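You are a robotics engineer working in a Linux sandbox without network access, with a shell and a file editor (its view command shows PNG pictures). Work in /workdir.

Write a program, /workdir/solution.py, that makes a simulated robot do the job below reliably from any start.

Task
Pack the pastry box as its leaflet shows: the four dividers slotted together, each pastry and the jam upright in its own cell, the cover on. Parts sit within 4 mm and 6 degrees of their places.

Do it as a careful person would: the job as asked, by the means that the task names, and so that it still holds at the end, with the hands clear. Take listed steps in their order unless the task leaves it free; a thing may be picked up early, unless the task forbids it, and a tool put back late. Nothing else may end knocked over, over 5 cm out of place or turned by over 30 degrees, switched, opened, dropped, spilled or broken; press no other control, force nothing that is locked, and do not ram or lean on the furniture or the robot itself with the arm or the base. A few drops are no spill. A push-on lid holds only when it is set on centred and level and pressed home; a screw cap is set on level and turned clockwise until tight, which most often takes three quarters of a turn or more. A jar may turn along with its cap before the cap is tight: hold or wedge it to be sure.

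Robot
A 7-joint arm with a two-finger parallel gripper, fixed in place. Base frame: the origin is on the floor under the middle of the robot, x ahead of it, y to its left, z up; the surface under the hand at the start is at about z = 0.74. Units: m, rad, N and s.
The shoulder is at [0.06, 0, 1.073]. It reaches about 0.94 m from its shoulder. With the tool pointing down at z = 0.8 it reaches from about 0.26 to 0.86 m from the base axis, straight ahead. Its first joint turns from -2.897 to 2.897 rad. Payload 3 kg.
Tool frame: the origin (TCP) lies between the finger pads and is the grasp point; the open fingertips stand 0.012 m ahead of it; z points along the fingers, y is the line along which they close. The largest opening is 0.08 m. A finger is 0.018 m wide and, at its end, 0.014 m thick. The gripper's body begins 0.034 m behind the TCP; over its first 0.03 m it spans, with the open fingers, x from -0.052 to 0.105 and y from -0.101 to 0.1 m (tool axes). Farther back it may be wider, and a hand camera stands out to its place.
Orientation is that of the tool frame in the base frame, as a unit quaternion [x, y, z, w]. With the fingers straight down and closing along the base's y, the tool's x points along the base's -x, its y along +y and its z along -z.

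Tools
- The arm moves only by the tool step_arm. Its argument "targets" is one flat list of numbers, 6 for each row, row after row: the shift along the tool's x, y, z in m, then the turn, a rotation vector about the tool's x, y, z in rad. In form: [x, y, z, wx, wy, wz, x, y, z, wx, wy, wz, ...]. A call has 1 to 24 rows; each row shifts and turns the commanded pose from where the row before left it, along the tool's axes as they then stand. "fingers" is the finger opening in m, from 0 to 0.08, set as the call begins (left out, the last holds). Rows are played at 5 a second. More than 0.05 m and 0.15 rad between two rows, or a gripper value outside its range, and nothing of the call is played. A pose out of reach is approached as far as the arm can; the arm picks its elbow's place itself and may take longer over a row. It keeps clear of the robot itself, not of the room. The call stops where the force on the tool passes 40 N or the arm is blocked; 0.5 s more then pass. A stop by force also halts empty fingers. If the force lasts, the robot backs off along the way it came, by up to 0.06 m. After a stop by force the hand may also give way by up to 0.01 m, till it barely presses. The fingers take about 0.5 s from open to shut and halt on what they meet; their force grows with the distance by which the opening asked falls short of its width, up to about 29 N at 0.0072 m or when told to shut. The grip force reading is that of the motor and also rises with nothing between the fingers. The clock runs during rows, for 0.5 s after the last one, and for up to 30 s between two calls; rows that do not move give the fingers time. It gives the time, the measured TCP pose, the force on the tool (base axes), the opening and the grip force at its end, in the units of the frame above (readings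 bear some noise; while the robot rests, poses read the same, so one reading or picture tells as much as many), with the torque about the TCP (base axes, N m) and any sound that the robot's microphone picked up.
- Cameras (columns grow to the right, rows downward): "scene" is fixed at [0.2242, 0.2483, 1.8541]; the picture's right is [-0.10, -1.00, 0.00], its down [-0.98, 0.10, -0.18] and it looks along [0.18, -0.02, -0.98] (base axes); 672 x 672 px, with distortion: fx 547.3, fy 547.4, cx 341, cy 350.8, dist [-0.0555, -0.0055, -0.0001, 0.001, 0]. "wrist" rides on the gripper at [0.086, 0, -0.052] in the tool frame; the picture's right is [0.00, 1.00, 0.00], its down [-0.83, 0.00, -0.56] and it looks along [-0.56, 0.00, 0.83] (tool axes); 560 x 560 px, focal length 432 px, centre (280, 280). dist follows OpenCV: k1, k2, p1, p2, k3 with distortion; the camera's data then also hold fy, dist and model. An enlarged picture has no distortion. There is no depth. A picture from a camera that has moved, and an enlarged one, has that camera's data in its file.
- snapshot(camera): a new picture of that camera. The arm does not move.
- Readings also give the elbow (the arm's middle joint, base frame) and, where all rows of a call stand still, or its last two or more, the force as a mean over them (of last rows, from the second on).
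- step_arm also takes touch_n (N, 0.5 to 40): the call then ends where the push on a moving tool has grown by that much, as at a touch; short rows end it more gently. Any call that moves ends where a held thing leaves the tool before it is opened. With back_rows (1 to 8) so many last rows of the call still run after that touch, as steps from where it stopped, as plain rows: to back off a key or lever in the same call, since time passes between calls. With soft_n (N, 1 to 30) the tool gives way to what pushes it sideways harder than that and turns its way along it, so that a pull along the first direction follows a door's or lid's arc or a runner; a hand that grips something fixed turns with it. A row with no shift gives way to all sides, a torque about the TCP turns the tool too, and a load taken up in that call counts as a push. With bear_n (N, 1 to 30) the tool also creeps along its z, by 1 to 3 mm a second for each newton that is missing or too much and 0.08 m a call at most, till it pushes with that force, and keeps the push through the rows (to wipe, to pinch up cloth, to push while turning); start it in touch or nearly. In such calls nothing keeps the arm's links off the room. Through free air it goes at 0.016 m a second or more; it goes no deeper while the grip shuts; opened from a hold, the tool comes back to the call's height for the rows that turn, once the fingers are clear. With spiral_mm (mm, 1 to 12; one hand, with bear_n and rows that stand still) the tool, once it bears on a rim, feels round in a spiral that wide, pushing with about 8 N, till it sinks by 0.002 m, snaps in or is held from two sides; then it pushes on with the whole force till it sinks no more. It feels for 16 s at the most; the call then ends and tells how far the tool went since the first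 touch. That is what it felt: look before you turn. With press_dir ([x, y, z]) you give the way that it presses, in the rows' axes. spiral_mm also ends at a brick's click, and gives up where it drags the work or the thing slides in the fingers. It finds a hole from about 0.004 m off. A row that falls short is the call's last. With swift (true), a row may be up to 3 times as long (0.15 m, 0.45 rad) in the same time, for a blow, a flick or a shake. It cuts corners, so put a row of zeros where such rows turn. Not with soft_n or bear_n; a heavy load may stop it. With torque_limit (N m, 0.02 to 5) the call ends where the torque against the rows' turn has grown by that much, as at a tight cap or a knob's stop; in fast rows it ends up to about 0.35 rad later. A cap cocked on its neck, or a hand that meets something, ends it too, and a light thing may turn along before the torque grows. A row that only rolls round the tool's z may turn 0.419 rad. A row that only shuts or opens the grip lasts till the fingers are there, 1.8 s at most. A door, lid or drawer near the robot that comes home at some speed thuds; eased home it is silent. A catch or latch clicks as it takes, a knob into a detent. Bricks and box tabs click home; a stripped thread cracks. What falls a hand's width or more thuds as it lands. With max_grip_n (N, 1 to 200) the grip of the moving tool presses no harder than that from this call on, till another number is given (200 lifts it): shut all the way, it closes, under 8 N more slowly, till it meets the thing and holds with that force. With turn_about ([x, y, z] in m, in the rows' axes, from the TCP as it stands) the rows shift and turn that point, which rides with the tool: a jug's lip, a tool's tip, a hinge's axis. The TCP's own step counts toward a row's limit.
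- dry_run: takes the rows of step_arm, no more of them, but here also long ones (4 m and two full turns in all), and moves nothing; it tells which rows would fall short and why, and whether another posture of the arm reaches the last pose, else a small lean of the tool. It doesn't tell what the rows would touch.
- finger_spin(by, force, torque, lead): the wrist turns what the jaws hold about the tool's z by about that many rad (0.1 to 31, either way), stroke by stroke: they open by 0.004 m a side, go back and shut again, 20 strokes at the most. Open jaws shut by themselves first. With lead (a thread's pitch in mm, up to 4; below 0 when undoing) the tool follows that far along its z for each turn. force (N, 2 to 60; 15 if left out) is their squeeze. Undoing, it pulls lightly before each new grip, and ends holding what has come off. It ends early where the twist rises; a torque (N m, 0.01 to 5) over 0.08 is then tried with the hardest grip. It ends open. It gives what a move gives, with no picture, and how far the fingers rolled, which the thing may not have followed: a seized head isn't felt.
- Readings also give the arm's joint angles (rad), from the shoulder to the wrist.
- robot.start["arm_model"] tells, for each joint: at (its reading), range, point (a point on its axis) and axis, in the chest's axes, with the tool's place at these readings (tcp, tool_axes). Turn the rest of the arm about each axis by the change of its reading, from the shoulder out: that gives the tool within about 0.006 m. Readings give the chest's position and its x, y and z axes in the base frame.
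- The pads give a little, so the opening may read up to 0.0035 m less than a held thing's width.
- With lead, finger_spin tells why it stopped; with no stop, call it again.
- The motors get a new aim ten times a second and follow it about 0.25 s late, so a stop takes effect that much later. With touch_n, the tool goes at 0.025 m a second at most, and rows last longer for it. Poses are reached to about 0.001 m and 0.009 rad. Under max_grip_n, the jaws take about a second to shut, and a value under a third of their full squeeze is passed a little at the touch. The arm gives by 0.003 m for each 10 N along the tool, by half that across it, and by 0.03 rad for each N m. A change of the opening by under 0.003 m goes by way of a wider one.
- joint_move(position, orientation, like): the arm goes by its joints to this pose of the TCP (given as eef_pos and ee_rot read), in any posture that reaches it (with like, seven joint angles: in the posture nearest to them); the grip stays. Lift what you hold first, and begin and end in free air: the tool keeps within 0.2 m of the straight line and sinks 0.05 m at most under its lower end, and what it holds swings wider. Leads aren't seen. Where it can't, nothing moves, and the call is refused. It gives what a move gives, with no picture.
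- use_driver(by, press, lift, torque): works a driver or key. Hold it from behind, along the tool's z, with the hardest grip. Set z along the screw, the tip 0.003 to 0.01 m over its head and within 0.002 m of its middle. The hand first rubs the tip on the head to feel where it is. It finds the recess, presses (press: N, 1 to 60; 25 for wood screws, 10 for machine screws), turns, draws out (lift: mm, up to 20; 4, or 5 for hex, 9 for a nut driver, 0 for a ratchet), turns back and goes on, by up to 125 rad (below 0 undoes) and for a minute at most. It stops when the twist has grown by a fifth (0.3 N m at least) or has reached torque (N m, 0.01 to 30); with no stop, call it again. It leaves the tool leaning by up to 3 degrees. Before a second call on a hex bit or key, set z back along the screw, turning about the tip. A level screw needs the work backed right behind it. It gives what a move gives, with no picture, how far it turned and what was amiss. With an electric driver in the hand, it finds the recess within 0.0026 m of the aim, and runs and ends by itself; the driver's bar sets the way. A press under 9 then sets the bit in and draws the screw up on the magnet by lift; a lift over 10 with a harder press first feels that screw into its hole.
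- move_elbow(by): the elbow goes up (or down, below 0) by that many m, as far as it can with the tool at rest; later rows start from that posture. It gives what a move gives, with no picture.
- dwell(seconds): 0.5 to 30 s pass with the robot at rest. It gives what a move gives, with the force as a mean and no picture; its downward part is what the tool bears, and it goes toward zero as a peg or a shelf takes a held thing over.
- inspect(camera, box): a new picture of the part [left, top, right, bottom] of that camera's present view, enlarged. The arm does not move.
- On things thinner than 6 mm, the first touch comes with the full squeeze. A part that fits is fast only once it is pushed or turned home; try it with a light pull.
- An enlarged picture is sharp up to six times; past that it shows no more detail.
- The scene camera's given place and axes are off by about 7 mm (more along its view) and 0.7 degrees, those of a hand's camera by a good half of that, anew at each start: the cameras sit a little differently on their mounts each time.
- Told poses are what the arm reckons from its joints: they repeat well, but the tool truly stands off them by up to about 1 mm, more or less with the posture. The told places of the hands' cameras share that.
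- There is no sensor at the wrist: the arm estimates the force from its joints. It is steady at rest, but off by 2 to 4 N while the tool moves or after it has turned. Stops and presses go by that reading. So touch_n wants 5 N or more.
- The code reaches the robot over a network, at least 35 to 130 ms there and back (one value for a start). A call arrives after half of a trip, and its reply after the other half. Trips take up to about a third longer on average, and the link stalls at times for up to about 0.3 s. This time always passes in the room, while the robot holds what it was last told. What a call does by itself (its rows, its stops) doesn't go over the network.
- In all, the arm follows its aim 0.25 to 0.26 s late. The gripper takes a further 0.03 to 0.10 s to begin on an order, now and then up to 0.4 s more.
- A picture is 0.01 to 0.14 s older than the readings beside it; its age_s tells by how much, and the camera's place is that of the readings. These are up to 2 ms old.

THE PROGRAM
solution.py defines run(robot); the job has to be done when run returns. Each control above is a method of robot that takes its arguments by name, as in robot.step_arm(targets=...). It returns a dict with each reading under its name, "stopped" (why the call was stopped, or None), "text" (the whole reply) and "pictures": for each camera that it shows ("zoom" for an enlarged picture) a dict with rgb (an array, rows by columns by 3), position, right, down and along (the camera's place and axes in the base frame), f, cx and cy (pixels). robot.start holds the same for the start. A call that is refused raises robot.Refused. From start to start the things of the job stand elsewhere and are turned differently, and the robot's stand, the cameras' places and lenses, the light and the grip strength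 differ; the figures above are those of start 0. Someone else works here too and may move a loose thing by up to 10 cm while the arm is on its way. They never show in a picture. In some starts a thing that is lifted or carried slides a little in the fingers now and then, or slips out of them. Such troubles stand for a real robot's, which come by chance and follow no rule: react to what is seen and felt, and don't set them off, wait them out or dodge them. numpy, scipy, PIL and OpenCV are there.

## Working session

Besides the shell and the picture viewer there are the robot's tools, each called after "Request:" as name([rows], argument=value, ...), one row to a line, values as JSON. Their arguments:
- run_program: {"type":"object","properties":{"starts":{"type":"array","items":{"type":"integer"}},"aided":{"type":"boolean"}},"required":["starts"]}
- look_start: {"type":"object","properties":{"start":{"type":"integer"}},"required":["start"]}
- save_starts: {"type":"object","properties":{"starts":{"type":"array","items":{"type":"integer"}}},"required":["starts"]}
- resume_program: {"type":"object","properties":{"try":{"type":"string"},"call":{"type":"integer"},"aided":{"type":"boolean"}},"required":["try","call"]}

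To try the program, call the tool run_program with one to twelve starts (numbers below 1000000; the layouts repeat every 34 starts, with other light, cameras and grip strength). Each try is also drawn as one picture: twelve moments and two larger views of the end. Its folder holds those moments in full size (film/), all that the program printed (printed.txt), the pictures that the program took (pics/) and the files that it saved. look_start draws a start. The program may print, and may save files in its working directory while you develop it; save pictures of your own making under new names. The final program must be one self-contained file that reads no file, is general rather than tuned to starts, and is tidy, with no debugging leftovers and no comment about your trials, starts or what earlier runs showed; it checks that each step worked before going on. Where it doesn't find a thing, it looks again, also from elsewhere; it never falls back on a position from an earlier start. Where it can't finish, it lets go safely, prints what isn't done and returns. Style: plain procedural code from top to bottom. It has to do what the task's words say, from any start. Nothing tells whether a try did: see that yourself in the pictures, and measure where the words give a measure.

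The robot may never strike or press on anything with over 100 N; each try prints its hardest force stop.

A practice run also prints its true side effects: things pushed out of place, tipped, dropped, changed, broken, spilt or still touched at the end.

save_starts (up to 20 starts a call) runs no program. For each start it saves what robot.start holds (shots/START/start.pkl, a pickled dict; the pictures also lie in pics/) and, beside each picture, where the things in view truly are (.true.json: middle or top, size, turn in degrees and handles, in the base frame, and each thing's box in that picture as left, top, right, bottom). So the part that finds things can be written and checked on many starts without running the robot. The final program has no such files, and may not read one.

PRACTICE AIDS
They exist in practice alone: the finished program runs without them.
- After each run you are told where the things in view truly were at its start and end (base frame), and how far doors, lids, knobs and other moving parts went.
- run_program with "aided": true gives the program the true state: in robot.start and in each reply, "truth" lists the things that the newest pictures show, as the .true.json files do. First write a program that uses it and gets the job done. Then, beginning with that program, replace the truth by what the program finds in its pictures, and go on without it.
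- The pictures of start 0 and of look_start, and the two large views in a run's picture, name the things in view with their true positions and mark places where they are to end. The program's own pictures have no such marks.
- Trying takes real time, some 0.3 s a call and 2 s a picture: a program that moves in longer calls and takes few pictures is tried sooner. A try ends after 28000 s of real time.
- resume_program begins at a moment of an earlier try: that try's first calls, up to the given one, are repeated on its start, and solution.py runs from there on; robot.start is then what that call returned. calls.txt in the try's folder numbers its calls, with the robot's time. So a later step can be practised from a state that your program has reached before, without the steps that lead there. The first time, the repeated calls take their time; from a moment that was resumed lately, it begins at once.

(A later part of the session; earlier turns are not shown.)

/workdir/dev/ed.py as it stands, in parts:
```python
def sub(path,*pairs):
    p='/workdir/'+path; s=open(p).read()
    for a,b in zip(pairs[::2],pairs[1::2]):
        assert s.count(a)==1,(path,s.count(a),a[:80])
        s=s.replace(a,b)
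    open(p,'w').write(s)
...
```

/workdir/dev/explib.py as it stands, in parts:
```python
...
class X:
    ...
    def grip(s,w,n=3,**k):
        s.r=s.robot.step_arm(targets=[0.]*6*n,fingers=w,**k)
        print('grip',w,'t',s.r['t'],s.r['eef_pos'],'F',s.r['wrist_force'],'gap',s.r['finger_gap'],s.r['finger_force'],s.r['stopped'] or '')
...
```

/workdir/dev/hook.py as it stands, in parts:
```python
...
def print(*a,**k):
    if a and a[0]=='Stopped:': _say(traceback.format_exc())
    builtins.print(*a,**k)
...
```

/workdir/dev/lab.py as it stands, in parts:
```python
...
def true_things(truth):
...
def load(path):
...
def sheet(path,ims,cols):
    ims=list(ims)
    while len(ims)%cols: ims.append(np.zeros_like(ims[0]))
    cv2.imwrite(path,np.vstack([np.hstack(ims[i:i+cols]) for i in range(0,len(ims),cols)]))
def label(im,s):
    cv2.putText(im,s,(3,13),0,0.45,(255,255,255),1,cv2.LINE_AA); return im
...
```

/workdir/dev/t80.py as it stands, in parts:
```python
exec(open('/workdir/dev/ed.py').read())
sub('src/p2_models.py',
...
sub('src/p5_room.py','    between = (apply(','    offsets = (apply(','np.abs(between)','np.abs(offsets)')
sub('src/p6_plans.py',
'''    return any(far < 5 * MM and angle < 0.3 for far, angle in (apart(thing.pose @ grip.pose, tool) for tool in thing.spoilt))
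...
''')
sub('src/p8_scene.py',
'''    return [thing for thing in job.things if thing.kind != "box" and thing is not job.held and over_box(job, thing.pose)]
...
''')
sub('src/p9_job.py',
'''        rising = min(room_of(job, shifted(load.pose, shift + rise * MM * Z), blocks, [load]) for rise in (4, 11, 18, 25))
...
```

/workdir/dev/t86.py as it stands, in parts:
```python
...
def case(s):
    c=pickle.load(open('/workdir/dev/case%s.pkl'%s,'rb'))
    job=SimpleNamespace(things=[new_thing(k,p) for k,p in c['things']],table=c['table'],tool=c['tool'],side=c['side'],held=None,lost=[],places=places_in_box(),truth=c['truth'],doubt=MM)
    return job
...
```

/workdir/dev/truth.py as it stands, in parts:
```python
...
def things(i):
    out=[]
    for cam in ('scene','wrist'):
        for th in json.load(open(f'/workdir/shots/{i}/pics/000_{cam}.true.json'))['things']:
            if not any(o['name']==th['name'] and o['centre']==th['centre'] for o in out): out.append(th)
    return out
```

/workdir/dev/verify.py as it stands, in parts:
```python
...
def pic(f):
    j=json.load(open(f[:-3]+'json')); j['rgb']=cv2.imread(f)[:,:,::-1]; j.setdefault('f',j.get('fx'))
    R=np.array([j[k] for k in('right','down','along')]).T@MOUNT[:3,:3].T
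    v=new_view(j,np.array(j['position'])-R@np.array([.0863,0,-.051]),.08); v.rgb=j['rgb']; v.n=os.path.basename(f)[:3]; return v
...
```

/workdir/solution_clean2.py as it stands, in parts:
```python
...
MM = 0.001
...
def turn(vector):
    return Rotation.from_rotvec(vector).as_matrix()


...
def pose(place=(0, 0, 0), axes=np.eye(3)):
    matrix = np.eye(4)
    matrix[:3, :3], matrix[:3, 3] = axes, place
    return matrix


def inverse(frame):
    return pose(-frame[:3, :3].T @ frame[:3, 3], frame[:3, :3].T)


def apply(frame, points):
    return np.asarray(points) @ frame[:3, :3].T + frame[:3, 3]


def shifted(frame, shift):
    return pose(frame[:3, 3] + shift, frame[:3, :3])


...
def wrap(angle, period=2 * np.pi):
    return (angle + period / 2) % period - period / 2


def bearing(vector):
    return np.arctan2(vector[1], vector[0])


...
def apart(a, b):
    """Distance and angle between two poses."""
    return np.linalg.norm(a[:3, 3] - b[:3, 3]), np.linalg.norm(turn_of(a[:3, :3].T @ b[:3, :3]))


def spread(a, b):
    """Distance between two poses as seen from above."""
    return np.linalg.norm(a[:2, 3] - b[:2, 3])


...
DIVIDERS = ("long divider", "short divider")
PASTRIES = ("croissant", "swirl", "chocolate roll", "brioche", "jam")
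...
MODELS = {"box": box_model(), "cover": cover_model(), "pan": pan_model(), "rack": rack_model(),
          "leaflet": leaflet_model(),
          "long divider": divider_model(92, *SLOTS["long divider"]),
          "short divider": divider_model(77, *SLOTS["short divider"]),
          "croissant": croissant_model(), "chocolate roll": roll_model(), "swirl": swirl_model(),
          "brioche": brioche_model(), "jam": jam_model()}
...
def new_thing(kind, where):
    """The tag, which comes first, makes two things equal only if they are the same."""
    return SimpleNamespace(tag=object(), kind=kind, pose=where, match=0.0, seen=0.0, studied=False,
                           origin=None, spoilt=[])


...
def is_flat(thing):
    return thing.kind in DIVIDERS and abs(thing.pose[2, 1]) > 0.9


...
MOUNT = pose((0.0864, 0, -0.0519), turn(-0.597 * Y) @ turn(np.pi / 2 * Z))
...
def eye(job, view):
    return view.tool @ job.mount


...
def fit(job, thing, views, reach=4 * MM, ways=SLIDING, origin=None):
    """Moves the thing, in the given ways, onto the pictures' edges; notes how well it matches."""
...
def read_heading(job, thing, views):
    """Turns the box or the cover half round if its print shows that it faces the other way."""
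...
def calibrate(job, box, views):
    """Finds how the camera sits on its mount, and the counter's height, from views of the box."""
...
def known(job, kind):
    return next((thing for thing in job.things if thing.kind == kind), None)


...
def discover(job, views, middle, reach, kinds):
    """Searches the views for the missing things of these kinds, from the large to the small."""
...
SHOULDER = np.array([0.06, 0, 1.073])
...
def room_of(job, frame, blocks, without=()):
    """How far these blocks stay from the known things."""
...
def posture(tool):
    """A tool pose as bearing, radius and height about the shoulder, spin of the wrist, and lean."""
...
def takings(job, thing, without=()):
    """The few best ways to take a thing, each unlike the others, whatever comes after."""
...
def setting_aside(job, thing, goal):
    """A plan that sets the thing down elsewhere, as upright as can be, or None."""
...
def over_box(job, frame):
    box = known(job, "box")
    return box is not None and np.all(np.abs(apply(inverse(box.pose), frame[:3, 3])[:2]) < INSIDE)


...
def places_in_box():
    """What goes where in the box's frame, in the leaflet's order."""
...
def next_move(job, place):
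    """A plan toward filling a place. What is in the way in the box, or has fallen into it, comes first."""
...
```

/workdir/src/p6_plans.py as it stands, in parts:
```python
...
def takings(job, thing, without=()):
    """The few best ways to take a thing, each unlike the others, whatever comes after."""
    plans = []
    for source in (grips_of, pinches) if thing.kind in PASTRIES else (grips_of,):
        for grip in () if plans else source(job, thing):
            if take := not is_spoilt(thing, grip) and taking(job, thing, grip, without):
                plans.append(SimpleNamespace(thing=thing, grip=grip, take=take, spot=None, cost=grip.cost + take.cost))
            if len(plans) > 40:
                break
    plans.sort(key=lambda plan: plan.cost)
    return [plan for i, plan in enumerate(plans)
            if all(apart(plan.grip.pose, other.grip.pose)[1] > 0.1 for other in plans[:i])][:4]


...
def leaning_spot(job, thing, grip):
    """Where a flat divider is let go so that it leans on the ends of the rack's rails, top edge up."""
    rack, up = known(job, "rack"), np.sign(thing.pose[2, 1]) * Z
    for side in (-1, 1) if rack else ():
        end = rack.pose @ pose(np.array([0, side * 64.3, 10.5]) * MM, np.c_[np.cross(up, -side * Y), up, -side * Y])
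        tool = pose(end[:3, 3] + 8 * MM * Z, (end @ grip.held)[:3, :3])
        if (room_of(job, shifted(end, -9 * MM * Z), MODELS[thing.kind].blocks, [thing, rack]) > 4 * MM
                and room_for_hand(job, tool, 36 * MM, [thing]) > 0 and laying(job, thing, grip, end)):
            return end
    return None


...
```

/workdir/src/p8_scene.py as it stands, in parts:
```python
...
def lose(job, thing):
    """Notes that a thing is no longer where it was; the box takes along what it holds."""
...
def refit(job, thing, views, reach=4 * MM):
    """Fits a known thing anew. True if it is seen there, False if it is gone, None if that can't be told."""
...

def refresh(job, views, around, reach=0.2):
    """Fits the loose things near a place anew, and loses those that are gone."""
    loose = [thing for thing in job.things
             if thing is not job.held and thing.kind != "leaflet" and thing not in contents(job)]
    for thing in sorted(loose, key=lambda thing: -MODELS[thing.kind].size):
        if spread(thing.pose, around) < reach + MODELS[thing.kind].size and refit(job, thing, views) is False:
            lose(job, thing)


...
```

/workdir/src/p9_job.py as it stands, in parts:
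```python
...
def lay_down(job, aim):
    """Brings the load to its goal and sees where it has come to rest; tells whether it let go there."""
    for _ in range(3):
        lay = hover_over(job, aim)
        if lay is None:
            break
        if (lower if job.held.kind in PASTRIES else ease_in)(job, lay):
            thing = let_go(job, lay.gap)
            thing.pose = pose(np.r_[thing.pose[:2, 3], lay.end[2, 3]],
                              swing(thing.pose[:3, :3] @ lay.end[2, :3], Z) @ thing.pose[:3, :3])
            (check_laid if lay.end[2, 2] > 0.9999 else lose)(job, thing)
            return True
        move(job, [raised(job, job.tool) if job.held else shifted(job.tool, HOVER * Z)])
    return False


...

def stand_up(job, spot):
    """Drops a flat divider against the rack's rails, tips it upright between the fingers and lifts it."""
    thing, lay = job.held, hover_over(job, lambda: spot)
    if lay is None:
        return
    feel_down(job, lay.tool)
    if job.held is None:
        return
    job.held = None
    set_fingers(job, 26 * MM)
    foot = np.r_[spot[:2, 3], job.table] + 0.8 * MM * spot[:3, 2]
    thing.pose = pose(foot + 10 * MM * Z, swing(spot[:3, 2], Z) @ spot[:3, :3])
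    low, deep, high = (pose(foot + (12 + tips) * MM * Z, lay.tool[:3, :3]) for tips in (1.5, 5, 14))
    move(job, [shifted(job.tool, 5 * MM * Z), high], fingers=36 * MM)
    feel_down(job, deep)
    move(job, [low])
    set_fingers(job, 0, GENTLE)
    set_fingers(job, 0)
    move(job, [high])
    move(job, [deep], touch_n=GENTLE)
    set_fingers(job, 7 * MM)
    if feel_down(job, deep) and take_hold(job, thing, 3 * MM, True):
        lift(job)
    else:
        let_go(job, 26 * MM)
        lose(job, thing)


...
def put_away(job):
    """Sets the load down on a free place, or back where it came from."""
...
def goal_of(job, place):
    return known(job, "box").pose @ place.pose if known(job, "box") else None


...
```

```bash
cd /workdir && cat > dev/t87.py <<'EOF'
exec(open('/workdir/dev/verify.py').read().split('ims=[]')[0])
d='/workdir/runs/037_start13631'
F=sorted(glob.glob(d+'/pics/*_wrist.png'),key=lambda f:int(os.path.basename(f).split('_')[0])); first=[pic(f) for f in F[1:14]]
job=SimpleNamespace(mount=MOUNT.copy(),things=[],doubt=.004,table=.74,held=None,lost=[],neutral=np.median([v.usual for v in first[:5]],axis=0))
discover(job,first[:5],np.array([.4,.336,.74]),.25,['box']); box=known(job,'box'); calibrate(job,box,first); job.doubt=.001; read_heading(job,box,first[5:])
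print(box.pose[:3,3],np.degrees(bearing(box.pose[:3,0])),job.table)
ims=[]
for n in (437,440,443,445,454,495,578,587,591,594,598,600,608,740,743,746,751,753,761,883,896,899,902,908,910,920,946):
    v=pic(d+'/pics/%03d_wrist.png'%n); job.things=[]
    b=fit(job,fit(job,new_thing('box',box.pose),[v],8*MM),[v],2*MM)
    l=inverse(box.pose)@v.tool
    print(n,'tool in box frame',np.round(l[:3,3]/MM,1),'%.1f'%np.degrees(bearing(l[:3,0])),'tilt %.1f'%np.degrees(np.arccos(-l[2,2])),'| box m%.2f s%.2f'%(b.match,b.seen),np.round((inverse(box.pose)@b.pose)[:3,3]/MM,1),'%.1f'%np.degrees(bearing((inverse(box.pose)@b.pose)[:3,0])))
    if n in (437,440,445,454,578,591,600,608,899,910,920,946): ims.append(label(cv2.resize(v.rgb[:,:,::-1].copy(),(400,400)),str(n)))
sheet('/workdir/view/a.png',ims,4)
EOF
timeout 500 python dev/t87.py
```

```text
[0.4003 0.3366 0.7387] 126.42752711236064 0.7386769216098122
437 tool in box frame [ 10.    1.  233.8] 6.7 tilt 19.9 | box m0.67 s1.00 [-0.2  0.1  0. ] 0.0
440 tool in box frame [ -9.6  -1.6 233.1] -170.1 tilt 19.9 | box m0.65 s1.00 [ 0.1 -0.2  0. ] 0.0
443 tool in box frame [274.9  93.7 233.1] -44.9 tilt 20.0 | box m0.68 s0.12 [ 0.7 -4.7  0. ] 0.1
445 tool in box frame [267.3 100.4 138.1] -44.3 tilt 0.4 | box m0.71 s0.07 [ 1.  -0.4  0. ] 0.0
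454 tool in box frame [  0.4  -5.8 121.4] -179.9 tilt 0.3 | box m0.11 s0.77 [-3.3  8.6  0. ] 0.2
495 tool in box frame [ -0.1  -4.9 122.6] -179.8 tilt 0.1 | box m0.13 s0.83 [4.  0.2 0. ] 0.2
578 tool in box frame [267.  101.2 122.5] -44.4 tilt 0.2 | box m0.13 s0.05 [ 3.2 -3.3  0. ] -1.3
587 tool in box frame [270.7  98.2 213.5] -44.7 tilt 19.9 | box m0.85 s0.08 [0.8 2.2 0. ] -0.2
591 tool in box frame [  1.8 -14.7 232.8] -78.7 tilt 20.1 | box m0.71 s1.00 [0.1 1.3 0. ] 0.0
594 tool in box frame [ -0.8   4.2 233.6] 98.0 tilt 20.1 | box m0.75 s1.00 [-0.1  0.9  0. ] 0.1
598 tool in box frame [274.1  94.8 232.7] -44.9 tilt 19.9 | box m0.70 s0.13 [ 0.4 -3.5  0. ] 0.1
600 tool in box frame [267.3 101.1 137.7] -44.0 tilt 0.0 | box m0.71 s0.07 [1.3 0.7 0. ] 0.2
608 tool in box frame [  1.3  -4.5 123.7] -179.6 tilt 0.3 | box m0.13 s0.83 [6.3 0.6 0. ] 0.4
740 tool in box frame [270.9  97.6 213.9] -44.5 tilt 20.0 | box m0.69 s0.08 [ 0.6 -2.6  0. ] -0.3
743 tool in box frame [  2.5 -13.  233.2] -78.3 tilt 20.3 | box m0.65 s1.00 [0.2 2.  0. ] -0.0
746 tool in box frame [ -0.9   5.4 233.4] 98.3 tilt 20.1 | box m0.74 s1.00 [-0.2  2.   0. ] 0.0
751 tool in box frame [273.8  94.8 233.3] -44.9 tilt 20.1 | box m0.69 s0.13 [ 0.8 -2.6  0. ] 0.1
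753 tool in box frame [267.5 100.9 137.6] -43.9 tilt 0.1 | box m0.71 s0.07 [1.1 1.4 0. ] -0.0
761 tool in box frame [  0.7  -2.3 123.6] -179.8 tilt 0.1 | box m0.13 s0.83 [5.6 2.4 0. ] 0.3
883 tool in box frame [265.8 103.  122.8] -44.1 tilt 0.1 | box m0.07 s0.05 [ 2.7 -1.6  0. ] -2.3
896 tool in box frame [270.6  98.  213.3] -44.5 tilt 20.1 | box m0.87 s0.08 [0.9 3.8 0. ] -0.2
899 tool in box frame [  2.9 -12.  233.8] -78.3 tilt 20.3 | box m0.65 s1.00 [0.4 2.6 0. ] -0.0
902 tool in box frame [ -0.3   7.2 233.5] 98.3 tilt 19.9 | box m0.74 s1.00 [0.3 2.3 0. ] 0.0
908 tool in box frame [274.1  93.7 234.2] -44.8 tilt 19.9 | box m0.68 s0.12 [ 0.7 -1.8  0. ] 0.1
910 tool in box frame [266.6 102.  138.1] -44.3 tilt 0.0 | box m0.72 s0.08 [1.3 2.3 0. ] 0.1
920 tool in box frame [  1.1  -1.3 122. ] -179.8 tilt 0.3 | box m0.12 s0.83 [5.8 3.6 0. ] 0.5
946 tool in box frame [ -4.1  -1.7 213.4] -170.0 tilt 20.1 | box m0.24 s1.00 [3.4 3.6 0. ] -0.1
```

View /workdir/view/a.png

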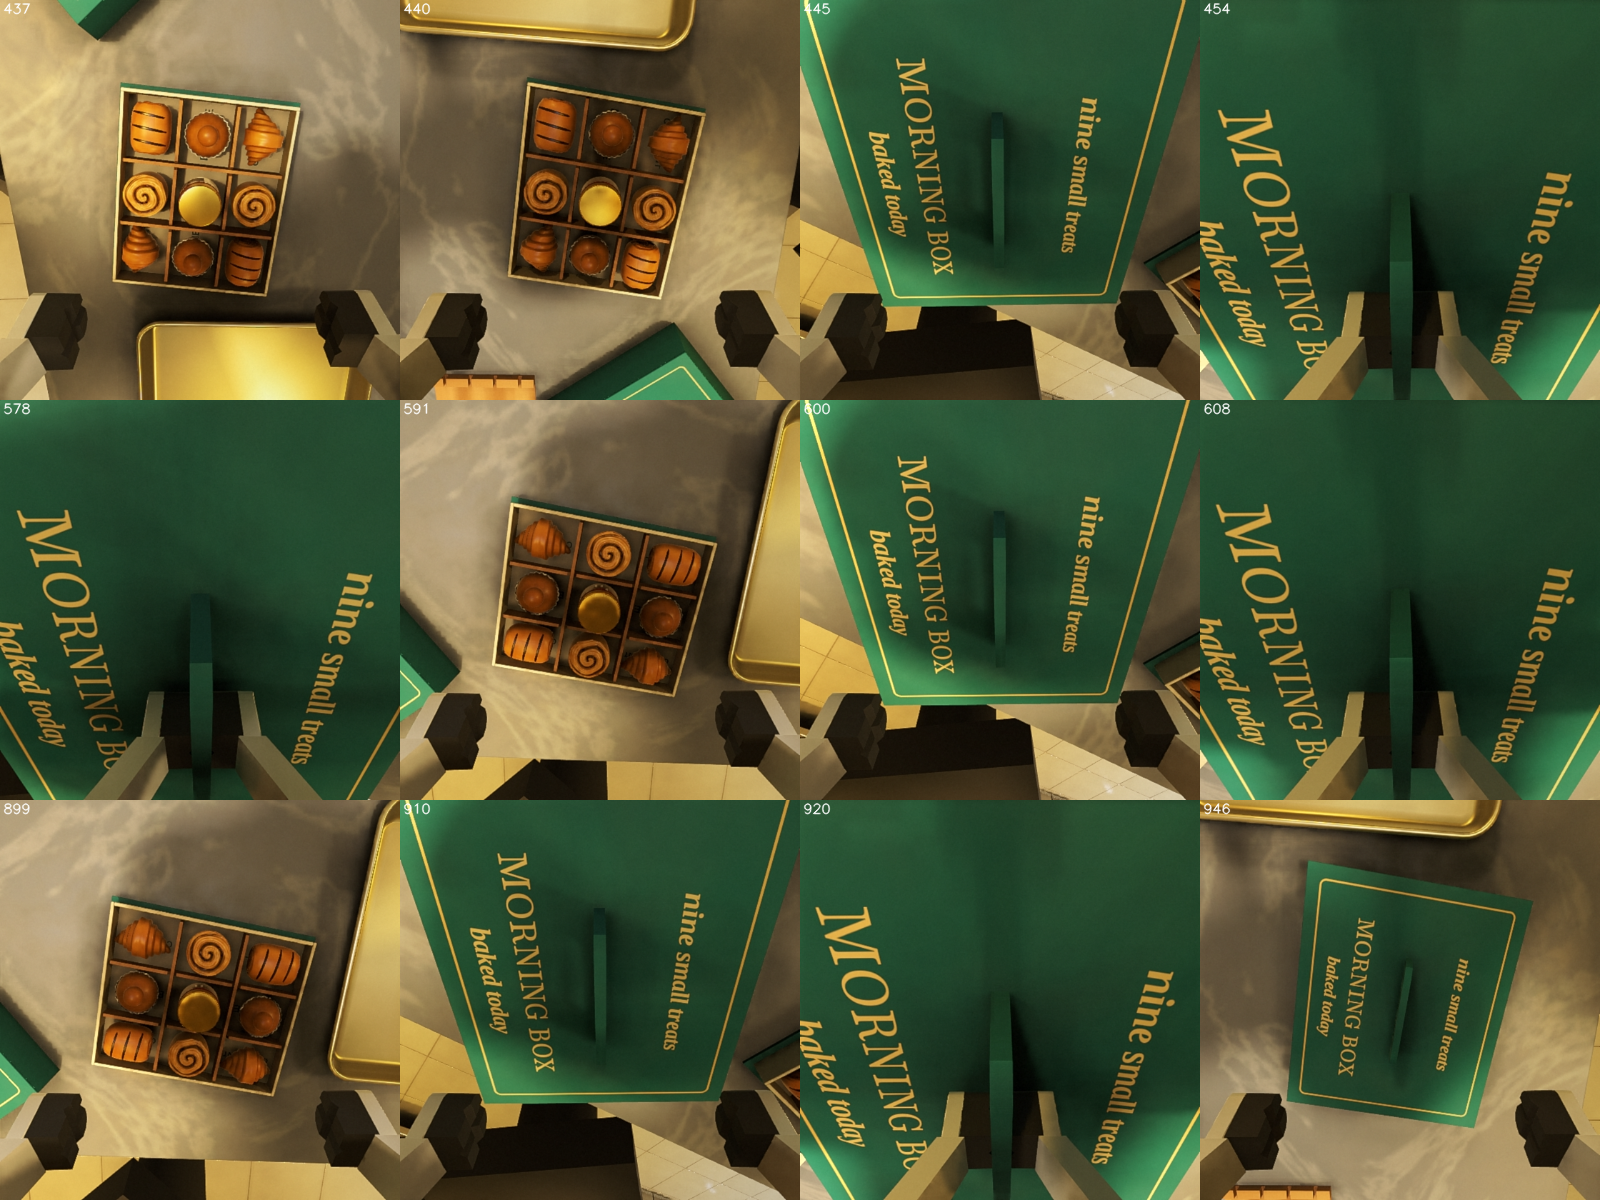

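```bash
cd /workdir; for d in runs/034_* runs/037_*; do echo "$d $(ls $d/pics | grep wrist.png | sed 's/_wrist.png//' | sort -n | tail -6 | tr '\n' ' ')"; done; cat runs/035_*/debug.txt | grep "refit.* box@" | awk '{for(i=1;i<=NF;i++) if($i ~ /^s[01]\./) s=substr($i,2); print $4, $5, int(s*10)/10}' | sort | uniq -c
```

```text
runs/034_start6800 387 390 393 395 405 414 
runs/034_start6803 434 438 444 446 454 467 
runs/034_start6806 412 415 420 422 434 446 
runs/034_start6807 517 520 524 526 535 547 
runs/034_start6811 441 444 448 451 459 468 
runs/034_start6813 579 582 586 588 596 605 
runs/034_start6817 394 397 401 404 412 423 
runs/034_start6820 494 499 504 506 515 526 
runs/034_start6823 487 490 496 498 508 519 
runs/034_start6825 515 518 521 523 532 541 
runs/034_start6828 397 400 403 405 417 426 
runs/034_start6832 452 455 459 461 470 479 
runs/037_start13605 400 403 407 409 420 433 
runs/037_start13616 410 413 416 418 430 444 
runs/037_start13619 429 432 435 437 446 459 
runs/037_start13621 395 400 406 410 418 428 
runs/037_start13622 423 426 429 431 443 455 
runs/037_start13624 517 521 527 529 537 546 
runs/037_start13626 437 441 445 447 455 468 
runs/037_start13627 507 510 514 516 524 533 
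runs/037_start13629 485 488 494 496 506 515 
runs/037_start13630 399 403 407 409 417 430 
runs/037_start13631 899 902 908 910 920 946 
runs/037_start13633 382 386 389 391 399 412 
     44 check_box True 0.1
     47 check_box True 0.2
     31 check_box True 0.3
     11 check_box True 0.4
     14 check_box True 0.5
      5 check_laid True 0.5
     14 check_laid True 0.6
     13 check_laid True 0.7
     10 check_laid True 0.8
      5 check_laid True 0.9
      5 look_over_box True 0.5
      7 look_over_box True 0.6
      1 stands True 0.1
     53 stands True 0.2
     47 stands True 0.3
     31 stands True 0.4
     13 stands True 0.5
      2 stands True 0.6
```

```bash
cd /workdir && sed -n 1,215p src/p3_vision.py
```

```text
# ---------------------------------------------------------------- fitting models to pictures

MOUNT = pose((0.0864, 0, -0.0519), turn(-0.597 * Y) @ turn(np.pi / 2 * Z))
SLIDING = np.eye(6)[[0, 1, 5]]
FREE = np.eye(6)
GLARE = 5.25


def new_view(picture, tcp, gap):
    """A hand-camera picture with the tool pose at which it was taken."""
    told = Rotation.from_matrix(np.array([picture[k] for k in ("right", "down", "along")]).T).as_matrix()
    light = cv2.GaussianBlur(picture["rgb"].astype(np.float32), (0, 0), 0.6) + 8
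    red, green, blue = np.log(light).transpose(2, 0, 1)
    maps = np.dstack([(red + green) / 2, red - green, green - blue])
    return SimpleNamespace(tool=pose(tcp, told @ MOUNT[:3, :3].T), gap=gap, f=picture["f"],
                           centre=np.array([picture["cx"], picture["cy"]]) - 0.5,
                           maps=maps, usual=np.median(maps[:400:4, ::4], axis=(0, 1)))


def eye(job, view):
    return view.tool @ job.mount


def project(job, view, points):
    local = apply(inverse(eye(job, view)), points)
    return view.f * local[..., :2] / np.maximum(local[..., 2:], 1e-4) + view.centre


def sample(view, pixels):
    pixels = np.clip(pixels, -1, 2000).astype(np.float32)
    return cv2.remap(view.maps, pixels[..., 0], pixels[..., 1], cv2.INTER_LINEAR,
                     borderMode=cv2.BORDER_REPLICATE)


def behind(frame, blocks, points, camera):
    """Which points have one of these blocks between them and the camera."""
    start = apply(inverse(frame), points)[:, None] - blocks[:, :3]
    ray = (apply(inverse(frame), camera) - blocks[:, :3]) - start
    ray[np.abs(ray) < 1e-9] = 1e-9
    a, b = (-blocks[:, 3:] - start) / ray, (blocks[:, 3:] - start) / ray
    return (np.maximum(np.minimum(a, b).max(2), 0) < np.minimum(np.maximum(a, b).min(2), 1)).any(1)


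def grown(blocks, by):
    return blocks + np.r_[0, 0, 0, by, by, by]


def in_sight(job, view, points, thing=None):
    """Which points are in the picture and not hidden by the fingers or by other known things."""
    camera = eye(job, view)[:3, 3]
    pixels = project(job, view, points)
    clear = ((pixels > 4) & (pixels < np.array(view.maps.shape[1::-1]) - 5)).all(1)
    if clear.any():
        clear &= ~behind(view.tool, grown(finger_blocks(view.gap), job.doubt), points, camera)
        for other in job.things:
            if other is not thing and (np.linalg.norm(points[:, :2] - other.pose[:2, 3], axis=1).min()
                                       < 1.5 * MODELS[other.kind].size + 0.08):
                clear &= ~behind(other.pose, grown(MODELS[other.kind].blocks, -0.2 * MM), points, camera)
    return clear


def near_picture(job, view, thing):
    local = apply(inverse(eye(job, view)), thing.pose[:3, 3])
    return np.abs(local[:2]).max() < local[2] * view.centre[0] / view.f + 1.8 * MODELS[thing.kind].size


def contours(job, thing, view):
    """The outlines of the thing's lumps in a view, as pixel polygons with their points in space."""
    found = []
    for points, contrast in MODELS[thing.kind].lumps:
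        points = apply(thing.pose, points)
        pixels = project(job, view, points).astype(np.float32)
        order = cv2.convexHull(pixels, returnPoints=False)[:, 0]
        found.append((pixels[order], points[order], contrast))
    return found


def visible_edges(job, thing, view):
    """Edge rows of the thing, in the base frame, that the thing itself does not hide."""
    shape, camera = MODELS[thing.kind], eye(job, view)[:3, 3]
    rows = shape.edges.copy()
    rows[:, :3] = apply(thing.pose, rows[:, :3])
    rows[:, 3:9] = (rows[:, 3:9].reshape(-1, 3) @ thing.pose[:3, :3].T).reshape(-1, 6)
    rows = [rows[~behind(thing.pose, grown(shape.blocks, -0.3 * MM), rows[:, :3], camera)]]
    lumps = contours(job, thing, view)
    for polygon, points, contrast in lumps:
        loop = np.vstack([points, points[:1]])
        arc = np.r_[0, np.cumsum(np.linalg.norm(np.cross(np.diff(loop, axis=0), unit(points - camera)), axis=1))]
        at = np.arange(0, arc[-1], 2 * MM)
        spots, ahead, back = (np.c_[tuple(np.interp((at + d) % arc[-1], arc, loop[:, k]) for k in range(3))]
                              for d in (0, 0.5 * MM, -0.5 * MM))
        tangent = unit(ahead - back)
        out = unit(np.cross(tangent, spots - camera))
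        out *= np.sign(np.sum(out * (spots - points.mean(0)), axis=1, keepdims=True))
        beside = project(job, view, spots + 0.7 * MM * out)
        free = [not any(other is not polygon and cv2.pointPolygonTest(other, tuple(p), False) > 0
                        for other, _, _ in lumps) for p in beside]
        rows.append(np.c_[spots, tangent, out, np.full(len(at), contrast)][free])
    return np.vstack(rows)


def probe(job, thing, views, reach):
    """Looks across every visible edge of the thing for how strong an edge lies at each offset."""
    offsets = np.linspace(-reach, reach, 41)
    parts, share = [], 0
    for view in views:
        if not near_picture(job, view, thing):
            continue
        rows = visible_edges(job, thing, view)
        rays = rows[:, :3] - eye(job, view)[:3, 3]
        across = np.cross(rows[:, 3:6], unit(rays))
        keep = in_sight(job, view, rows[:, :3], thing) & (np.linalg.norm(across, axis=1) > 0.25)
        if not keep.any():
            continue
        share = max(share, keep.mean())
        rows, across = rows[keep], unit(across[keep])
        across *= np.where(np.sum(across * rows[:, 6:9], axis=1, keepdims=True) < 0, -1, 1)
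        grain = np.linalg.norm(rays[keep], axis=1) / view.f
        here = project(job, view, rows[:, :3])
        normal = (project(job, view, rows[:, :3] + MM * across) - here) / MM
        along = (project(job, view, rows[:, :3] + MM * rows[:, 3:6]) - here) * 0.7
        half = np.maximum(grain, max(reach / 16, MODELS[thing.kind].slack / 2))[:, None]
        change = 0
        for side, slide in itertools.product((-1, 1), (-1, 0, 1)):
            pixels = (here + slide * along)[:, None] + (offsets + side * half)[..., None] * normal[:, None]
            change = change + side * sample(view, pixels) / 3
        weights = CONTRASTS[rows[:, 9].astype(int)][:, None]
        strength = np.sum(np.dstack([change, np.abs(change)]) * weights, axis=2)
        parts.append((rows[:, :3], across, np.maximum(strength, 0), grain))
    if not parts:
        return None
    points, across, strength, grain = (np.concatenate(p) for p in zip(*parts))
    return SimpleNamespace(points=points, across=across, strength=strength, offsets=offsets, share=share,
                           noise=np.hypot(0.7 * grain, MODELS[thing.kind].slack))


def peaks(found):
    """Offset and strength of the best edge near each probed point."""
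    offsets, strength = found.offsets, found.strength
    best = np.argmax((strength * (1 - 0.6 * (offsets / offsets[-1]) ** 2))[:, 1:-1], axis=1) + 1
    near = np.abs(np.arange(len(offsets)) - best[:, None]) <= 4
    top = strength[np.arange(len(best)), best]
    mass = near * np.maximum(strength - 0.7 * top[:, None], 0) + 1e-9
    return mass @ offsets / mass.sum(1), top


def solve(slopes, offset, strength, noise, stiffness):
    """Robust least squares for the steps that bring the probed points onto their edges."""
    step = np.zeros(slopes.shape[1])
    for scale in (20, 6, 3, 1.5, 1, 1):
        miss = (offset - slopes @ step) / noise
        weight = strength ** 2 / (strength ** 2 + 0.01) / (1 + (miss / scale) ** 2) ** 2 / noise ** 2
        step = np.linalg.solve(slopes.T @ (slopes * weight[:, None]) + np.diag(stiffness),
                               slopes.T @ (weight * offset))
    return step


def vote(slopes, found):
    """The step, out of a grid of them, that puts the most points on an edge."""
    count, reach = slopes.shape[1], found.offsets[-1]
    ticks = {1: 33, 2: 25, 3: 13, 4: 7}.get(count, 5)
    steps = np.array(list(itertools.product(np.linspace(-1, 1, ticks), repeat=count))) * 0.75 * reach
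    worth = ndimage.maximum_filter1d(found.strength / (found.strength + 0.15), 2 * (12 // ticks) + 1, axis=1)
    worth = ndimage.gaussian_filter1d(worth, 1.0, axis=1)
    pick = np.arange(0, len(worth), 1 + len(worth) // 700)
    index = np.clip(np.rint(steps @ slopes[pick].T * (20 / reach) + 20).astype(int), 0, 40)
    return steps[np.argmax(worth[pick, index].mean(1) - 0.01 * np.sum((steps / reach) ** 2, axis=1))]


def slopes_of(found, origin):
    return np.c_[found.across, np.cross(found.points - origin, found.across)]


def moved(frame, twist, origin):
    axes = turn(twist[3:])
    return pose(origin + twist[:3] + axes @ (frame[:3, 3] - origin), axes @ frame[:3, :3])


def fit(job, thing, views, reach=4 * MM, ways=SLIDING, origin=None):
    """Moves the thing, in the given ways, onto the pictures' edges; notes how well it matches."""
    shape = MODELS[thing.kind]
    if not shape.period and thing.pose[2, 2] ** 2 > 0.99 and ways is SLIDING:
        ways = ways[:2]
    ways = ways * np.repeat([1, 1 / shape.size], 3)
    thing.match = thing.seen = 0.0
    fine = 2
    while fine >= 0:
        least = max(1.5 * MM, 2.5 * shape.slack)
        found = probe(job, thing, views, max(reach, least))
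        if found is None or len(found.points) < 10:
            return thing
        centre = thing.pose[:3, 3] if origin is None else origin
        slopes = slopes_of(found, centre) @ ways.T
        if reach > least:
            thing.pose = moved(thing.pose, vote(slopes, found) @ ways, centre)
            reach *= 0.45
        else:
            if fine and len(ways):
                step = solve(slopes, *peaks(found), found.noise, np.full(len(ways), MM ** -2))
                thing.pose = moved(thing.pose, step @ ways, centre)
            fine -= 1
    offset, strength = peaks(found)
    hits = np.minimum(strength / 0.12, 1) * np.exp(-0.5 * (offset / found.noise) ** 2)
    telling = (found.across @ thing.pose[:3, :3][:, np.abs(thing.pose[2, :3]) < 0.75]) ** 2
    thing.match = np.sqrt(hits.mean() * np.min(hits @ telling / (telling.sum(0) + 1)))
    thing.seen = found.share
    return thing


def likeness(job, thing, views):
    """From 0 to 1, how well the top and the foot of a pastry have the lines and the colour of its kind."""
    def facing(view):
        return unit(eye(job, view)[:3, 3] - spots[12, 12]) @ thing.pose[:3, 2] * (1 if height else -1)

    misses, steps = [], np.arange(-12, 13)
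```

```bash
cd /workdir && cat dev/ed.py dev/build.py; sed -n 118,130p runs/036_start5030/debug.txt | cut -c1-150; cat > dev/t88.py <<'EOF'
__name__='x'
exec(open('/workdir/dev/t86.py').read())
job=case('5030'); rack=known(job,'rack'); t=[t for t in job.things if is_flat(t)][0]
print([(o.kind,np.round(apply(inverse(rack.pose),o.pose[:3,3])*1000)) for o in job.things if spread(o.pose,rack.pose)<.2])
for dz in (0,-.001,-.002):
    u=new_thing(t.kind,shifted(t.pose,dz*Z)); job.things.remove(t); job.things.append(u)
    print(dz,[(round(p.cost,1),round(p.grip.pose[0,3]*1000)) for p in takings(job,u)],bool(setting_aside(job,u,None)))
    job.things.remove(u); job.things.append(t)
EOF
timeout 300 python dev/t88.py
```

```text
def sub(path,*pairs):
    p='/workdir/'+path; s=open(p).read()
    for a,b in zip(pairs[::2],pairs[1::2]):
        assert s.count(a)==1,(path,s.count(a),a[:80])
        s=s.replace(a,b)
    open(p,'w').write(s)
def between(path,a,b,new):
    p='/workdir/'+path; s=open(p).read(); i=s.index(a); j=s.index(b,i+1) if b else len(s)
    open(p,'w').write(s[:i]+new+s[j:])
import glob,sys
s='\n\n'.join(open(f).read().rstrip('\n')+'\n' for f in sorted(glob.glob('/workdir/src/p*.py')))
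if 'debug' in sys.argv: s+=open('/workdir/dev/hook.py').read()
if 'exp' in sys.argv: s+=open('/workdir/dev/xlib.py').read()
for a in sys.argv[1:]:
    if a.endswith('.py'): s+='\n'+open(a).read()
open('/workdir/solution.py','w').write(s); compile(s,'solution.py','exec'); print(len(s.split('\n')),'lines')
235  596     refit approach True cover@[341 409 739] m0.73 s0.45 err[-1 -0 -1] -0deg moved 0.0 0.0
240  605   = grasp True gap 2.2 (7s)
242  608   TRUE short divider now [0.435, 0.577, 0.749] -45.0 90 nearest old 10 mm
243  609   lose short@[443 585 782] m0.76 s0.90 err[8 8 33] -0deg tilt90
243  609   SABOTAGE drop short divider up 31
243  609 find_missing short divider lost ['short divider']
249  621   found rack@[431 572 739] m0.85 s1.00  
259  652   found short@[435 577 748] m0.61 s1.00 err[-0 -0 -1] -0deg tilt90 TUMBLED90
259  652 = find_missing [] (58s)
259  652 SABOTAGE result [('short', 90)]
259  652 fill 3 short divider ---------- real 790s
259  652   = side_step False 
266  684 fill 3 short divider ---------- real 804s
[('short divider', array([ 0., -7.,  9.])), ('cover', array([-53., 178.,   0.])), ('rack', array([0., 0., 0.]))]
0 [(np.float64(0.0), 0), (np.float64(0.1), 0)] True
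-0.001 [(np.float64(0.2), 0), (np.float64(0.3), 0)] True
-0.002 [(np.float64(0.6), 0), (np.float64(0.6), 0)] True
```

```bash
cd /workdir && cp -r src src_ctx15 && cat > /tmp/e.py <<'EOF'
exec(open('/workdir/dev/ed.py').read())
sub('src/p8_scene.py',
'''    """Fits the loose things near a place anew, and loses those that are gone."""
''','''    """Fits the loose things near a place anew, and loses those that are gone. The box has to be known
    better than a glimpse of its corner can tell."""
''',
'''        if spread(thing.pose, around) < reach + MODELS[thing.kind].size and refit(job, thing, views) is False:
            lose(job, thing)
''','''        near = spread(thing.pose, around) < MODELS[thing.kind].size + (0 if thing.kind == "box" else 0.2)
        if near and refit(job, thing, views) is False:
            lose(job, thing)
''',
'def refresh(job, views, around, reach=0.2):','def refresh(job, views, around):')
sub('src/p6_plans.py',
'''    return [plan for i, plan in enumerate(plans)
            if all(apart(plan.grip.pose, other.grip.pose)[1] > 0.1 for other in plans[:i])][:4]
''','''    unlike = []
    for plan in plans:
        differences = (apart(plan.grip.pose, other.grip.pose) for other in unlike)
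        if all(far > 25 * MM or angle > 0.1 for far, angle in differences):
            unlike.append(plan)
    return unlike[:4 if thing.kind in PASTRIES else 8]
''',
'''    for side in (-1, 1) if rack else ():
        end = rack.pose @ pose(np.array([0, side * 64.3, 10.5]) * MM, np.c_[np.cross(up, -side * Y), up, -side * Y])
        tool = pose(end[:3, 3] + 8 * MM * Z, (end @ grip.held)[:3, :3])
''','''    for along, side in itertools.product((0, 12, -12), (-1, 1)) if rack else ():
        end = rack.pose @ pose(np.array([along, side * 64.3, 10.5]) * MM, np.c_[np.cross(up, -side * Y), up, -side * Y])
        tool = pose(apply(end, grip.held[0, 3] * X) + 8 * MM * Z, (end @ grip.held)[:3, :3])
''')
sub('src/p9_job.py',
'''    low, deep, high = (pose(foot + (12 + tips) * MM * Z, lay.tool[:3, :3]) for tips in (1.5, 5, 14))
''','''    pinched = foot + (inverse(spot) @ lay.tool)[0, 3] * spot[:3, 0]
    low, deep, high = (pose(pinched + (12 + tips) * MM * Z, lay.tool[:3, :3]) for tips in (1.5, 5, 14))
''',
'''    """Brings the load to its goal and sees where it has come to rest; tells whether it let go there."""
    for _ in range(3):
''','''    """Brings the load to its goal and sees where it has come to rest; tells whether it let go there.
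    The cover hides its goal, so that another try would know no better."""
    for _ in range(1 if job.held.kind == "cover" else 3):
''',
'''        stand_up(job, spot)
        spot = None
    if job.held:
        lay_down(job, lambda: goal_of(job, place) if spot is None else spot)
        if job.held:
            put_away(job)
''','''        stand_up(job, spot)
        spot = None
    if job.held and (spot is not None or thing.kind == place.kind):
        lay_down(job, lambda: goal_of(job, place) if spot is None else spot)
    if job.held:
        put_away(job)
''')
EOF
python /tmp/e.py; grep -n "refresh(" src/*.py; cat > dev/t89.py <<'EOF'
__name__='x'
exec(open('/workdir/dev/t86.py').read())
for s in ('5000','5004','5015','5020','5030'):
    job=case(s); rack=known(job,'rack')
    for t in job.things:
        if not is_flat(t): continue
        for flip in (0,1):
            if flip: t.pose=t.pose@pose(axes=turn(np.pi*X))
            t0=time.time(); P=takings(job,t); p=setting_aside(job,t,None)
            print(s,t.kind,flip,[round(p.grip.pose[0,3]*1000) for p in P],p and (round(p.grip.pose[0,3]*1000),np.round(apply(inverse(rack.pose),p.spot[:3,3])*1000)),'%.1fs'%(time.time()-t0))
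EOF
timeout 500 python dev/t89.py
```

```text
src/p8_scene.py:90:def refresh(job, views, around):
src/p8_scene.py:182:    refresh(job, views, pose(place))
src/p9_job.py:385:                refresh(job, overlook(job, thing.pose[:3, 3], 0.25, 2), thing.pose)
src/p9_job.py:389:    refresh(job, views, plan.thing.pose)
5000 long divider 0 [] None 0.2s
5000 long divider 1 [] None 0.2s
5004 short divider 0 [0, 28, -28] None 0.8s
5004 short divider 1 [0, 28, -28] (0, array([-12.,  64.,  10.])) 0.7s
5004 long divider 0 [] None 0.2s
5004 long divider 1 [] None 0.2s
5015 long divider 0 [0, 28, -28, 0, 28, -28] (0, array([-12.,  64.,  10.])) 0.7s
5015 long divider 1 [0, 28, -28, 0, 28, -28] (0, array([-12.,  64.,  10.])) 0.7s
5015 short divider 0 [] None 0.1s
5015 short divider 1 [] None 0.1s
5020 long divider 0 [] None 0.1s
5020 long divider 1 [] None 0.1s
5030 short divider 0 [0, 0, -28, 28, 28, -28] (0, array([  0., -64.,  10.])) 0.7s
5030 short divider 1 [0, 0, -28, 28, 28, -28] (0, array([  0., -64.,  10.])) 0.6s
```

```bash
cd /workdir && cat dev/t7.py; cat > dev/t90.py <<'EOF'
exec(open('/workdir/dev/lab.py').read())
L=pickle.load(open('dev/layouts.pkl','rb')); print(type(L),len(L))
for n in range(34):
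    T=true_things(L[n]); rack=[t for t in T if t.kind=='rack']
    if not rack: print(n,'no rack',[(t.kind,np.round(t.pose[:3,3],3)) for t in T if t.kind in DIVIDERS]); continue
    r=rack[0]; out=[]
    for t in T:
        l=inverse(r.pose)@t.pose
        if t.kind=='long divider' and (abs(l[0,3])>.002 or min(abs(l[1,3]+.015),abs(l[1,3]+.045))>.002): out.append((np.round(l[:3,3]*1000).tolist(),round(np.degrees(wrap(bearing(l[:3,0]),np.pi))),is_flat(t)))
    print(n,'r %.2f'%posture(r.pose)[1],'spin %.0f'%np.degrees(wrap(bearing(r.pose[:3,1])-posture(r.pose)[0])),out)
EOF
timeout 300 python dev/t90.py
```

```text
exec(open('dev/lab.py').read())
LAY=pickle.load(open('dev/layouts.pkl','rb'))
def desc(p):
    g=p.grip; st=posture(p.thing.pose@g.pose); tip=apply(g.pose,7*MM*Z)
    return '%s%s r%.2f c%.1f u%d tip%d ac%d lean%d gap%d'%('' if p.spot is None else 'PARK ',p.thing.kind[:5],np.hypot(p.thing.pose[0,3]-.06,p.thing.pose[1,3]),p.cost,round(tip[0]/MM),round(tip[2]/MM-5),round(np.degrees(bearing(g.pose[:3,1])))%180,np.degrees(np.linalg.norm(st[4:])),p.take.gap/MM)
for i in map(int,sys.argv[1:]):
    T=true_things(LAY[i%34]); rng=np.random.default_rng(i)
    job=SimpleNamespace(things=T,table=.74,held=None,places=places_in_box(),tool=np.eye(4)); box=known(job,'box'); job.side=bearing(box.pose[:3,3]-SHOULDER); out=[]; t0=time.time()
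    if i>=34:
        for t in T:
            if t.kind in PASTRIES and rng.random()<.6:
                for _ in range(20):
                    P=pose(t.pose[:3,3]+rng.uniform(.04,.1)*level(rng.uniform(0,6.28)),turn(rng.normal(0,.1)*Z)@t.pose[:3,:3]); P[2,3]=ground(job,P[:3,3])
                    if P[2,3]<.7425 and room_of(job,shifted(P,MM*Z),MODELS[t.kind].blocks,[t])>.003 and np.hypot(P[0,3]-.06,P[1,3])<.9: t.pose=P; break
    for place in job.places:
        for k in range(5):
            if not [t for t in T if t.kind==place.kind and t not in contents(job)]: break
            p=next_move(job,place)
            if p is None:
                t=[t for t in T if t.kind==place.kind and t not in contents(job)][0]; out.append('NONE %s r%.2f %s'%(t.kind,np.hypot(t.pose[0,3]-.06,t.pose[1,3]),sorted((round(separation(t.pose,MODELS[t.kind].blocks,u.pose,MODELS[u.kind].blocks)*1000),u.kind) for u in T if u is not t)[:3])); t.pose=goal_of(job,place); break
            if (p.spot is not None or p.cost>3.6) and (i<34 or p.cost>3.6): out.append(desc(p))
            if p.spot is None or is_flat(p.thing): p.thing.pose=goal_of(job,place); break
            p.thing.pose=p.spot
        else: out.append('LOOP '+place.kind)
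    print(i,'%.0fs'%(time.time()-t0),' | '.join(out),flush=True)
<class 'dict'> 34
0 r 0.66 spin -21 [([-6.0, -45.0, 12.0], 0, np.False_)]
1 r 0.66 spin -21 []
2 r 0.73 spin -24 [([79.0, 66.0, 10.0], 0, np.False_)]
3 r 0.66 spin -21 [([-23.0, -82.0, 10.0], -2, np.False_)]
4 r 0.76 spin -36 [([-28.0, -71.0, 10.0], 2, np.False_)]
5 r 0.77 spin -30 []
6 r 0.75 spin -27 [([6.0, -46.0, 12.0], 0, np.False_)]
7 r 0.73 spin -24 []
8 r 0.65 spin -17 [([37.0, -80.0, 10.0], 1, np.False_)]
9 r 0.66 spin -21 []
10 r 0.76 spin -36 [([112.0, 78.0, 10.0], 2, np.False_)]
11 r 0.83 spin -36 []
12 r 0.71 spin -20 [([3.0, -81.0, 10.0], 0, np.False_)]
13 r 0.70 spin -16 [([-21.0, -66.0, 10.0], -1, np.False_), ([-22.0, -15.0, 12.0], 0, np.False_)]
14 r 0.71 spin -29 [([15.0, -88.0, 10.0], -9, np.False_), ([-36.0, -16.0, 12.0], -4, np.False_)]
15 r 0.71 spin -20 []
16 r 0.71 spin -20 []
17 r 0.81 spin -18 []
18 r 0.78 spin -40 []
19 r 0.78 spin -10 [([-4.0, -68.0, 10.0], 1, np.False_)]
20 r 0.76 spin -36 [([24.0, -45.0, 12.0], 0, np.False_)]
21 r 0.65 spin -17 [([-48.0, -45.0, 12.0], 2, np.False_)]
22 r 0.79 spin -26 [([18.0, -64.0, 10.0], 0, np.False_)]
23 r 0.71 spin -20 [([-49.0, -77.0, 2.0], 5, np.True_), ([-49.0, -15.0, 12.0], -3, np.False_)]
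24 r 0.70 spin -16 [([5.0, -45.0, 12.0], 0, np.False_)]
25 r 0.76 spin -19 [([-27.0, -67.0, 10.0], -1, np.False_)]
26 r 0.79 spin -26 [([74.0, -45.0, 12.0], 0, np.False_), ([-45.0, -16.0, 12.0], -4, np.False_)]
27 r 0.73 spin -24 []
28 r 0.77 spin -22 [([-18.0, -68.0, 10.0], -1, np.False_)]
29 r 0.68 spin -25 [([-18.0, -69.0, 10.0], -1, np.False_)]
30 r 0.68 spin -12 [([-38.0, -71.0, 10.0], -4, np.False_)]
31 r 0.68 spin -25 []
32 r 0.68 spin -12 []
33 r 0.73 spin -24 [([-47.0, -78.0, 10.0], -1, np.False_)]
```

```bash
cd /workdir && cat > dev/t91.py <<'EOF'
exec(open('/workdir/dev/lab.py').read())
LAY=pickle.load(open('/workdir/dev/layouts.pkl','rb'))
def scene(n):
    T=true_things(LAY[n]); job=SimpleNamespace(things=T,table=.74,held=None,places=places_in_box(),tool=np.eye(4),lost=[])
    job.side=bearing(known(job,'box').pose[:3,3]-SHOULDER); return job
def cases(n):
    rng=np.random.default_rng(n)
    for k,kind,arg in [(k,'tip',s) for k in range(4) for s in (-1,1)]+[(k,'way',j) for k in range(4) for j in range(1)]:
        job=scene(n); rack=known(job,'rack')
        D=sorted([t for t in job.things if t.kind in DIVIDERS],key=lambda t:(t.kind,posture(t.pose)[1]))
        for t,p in zip(D[:k],job.places): t.pose=goal_of(job,p)
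        t=D[k]; R=turn(bearing(t.pose[:3,0])*Z); c=t.pose[:3,3].copy()
        if kind=='tip':
            s=arg*np.sign(R[:,1]@rack.pose[:3,1]); c=c+s*.011*R[:,1]; R=R@turn(-s*np.pi/2*X)
            l=apply(inverse(rack.pose),c); on=t.pose[2,3]>.7515 and abs(l[1])<.060
            c[2]=.74+(.0095 if on else .0015); t.pose=pose(c,R)
            for _ in range(12):
                if room_of(job,shifted(t.pose,.3*MM*Z),MODELS[t.kind].blocks,[t])>0: break
                t.pose=shifted(t.pose,np.sign(l[1])*.002*rack.pose[:3,1])
            else: continue
        else:
            g=goal_of(job,job.places[k])
            for _ in range(40):
                f=rng.uniform(0,1); p=c*(1-f)+g[:3,3]*f+rng.normal(0,.02,3); p[2]=.7415
                t.pose=pose(p,turn((bearing(R[:,0])+f*wrap(bearing(g[:3,0])-bearing(R[:,0]),np.pi)+rng.normal(0,.15))*Z)@turn(rng.choice([-1,1])*np.pi/2*X))
                if room_of(job,shifted(t.pose,.3*MM*Z),MODELS[t.kind].blocks,[t])>0 and not over_box(job,t.pose): break
            else: continue
        for o in D[k+1:]:
            if o.kind==t.kind: o.pose=goal_of(job,job.places[k]); k+=1
        yield job,t,job.places[k],'%d %s%d%+d %s'%(n,kind,k,arg,np.round(apply(inverse(rack.pose),t.pose[:3,3])*1000).astype(int).tolist())
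def chain(job,t,place):
    steps=[]
    for _ in range(5):
        p=next_move(job,place)
        if p is None: return 'NOTAKE' if not takings(job,t) else 'NOSPOT',steps
        if getattr(p,'rake',None) is not None: steps.append('rake'); p.thing.pose=p.spot; continue
        if p.thing is t and p.spot[2,3]>job.table+.009: return 'ok',steps
        steps.append(p.thing.kind[:5]+('-flat' if is_flat(p.thing) else '')); p.thing.pose=p.spot
        if is_flat(p.thing): p.thing.pose[2,3]=job.table+.0015
    return 'LOOP',steps
if __name__=='__main__':
  for n in range(int(sys.argv[1]),34,2):
    for job,t,place,name in cases(n):
        t0=time.time(); r,steps=chain(job,t,place); print(name,r,steps,'r%.2f'%posture(t.pose)[1],'%.0fs'%(time.time()-t0),flush=True)
EOF
(timeout 560 python dev/t91.py 0 > /tmp/a0.txt 2>&1 &); timeout 560 python dev/t91.py 1 > /tmp/a1.txt 2>&1; sleep 5; cat /tmp/a0.txt /tmp/a1.txt | awk '{print substr($2,1,4), $6}' | sort | uniq -c; tail -n2 /tmp/a0.txt /tmp/a1.txt
```

```text
      2 tip1 LOOP
     30 tip1 NOSPOT
     32 tip1 NOTAKE
     63 tip1 ok
     33 tip3 NOSPOT
     24 tip3 NOTAKE
     75 tip3 ok
      1 way1 LOOP
      6 way1 NOSPOT
     13 way1 NOTAKE
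      2 way1 ok
      2 way3 LOOP
      5 way3 NOSPOT
      2 way3 NOTAKE
     12 way3 ok
==> /tmp/a0.txt <==
32 tip1+1 [0, -34, 9] NOSPOT ['short', 'short'] r0.65 3s
32 tip1-1 [0, -26, 9] NOSPOT ['short', 'short'] r0.66 3s

==> /tmp/a1.txt <==
33 way1+0 [4, -83, 2] NOTAKE [] r0.65 0s
33 way1+0 [63, -83, 2] NOTAKE [] r0.63 0s
```

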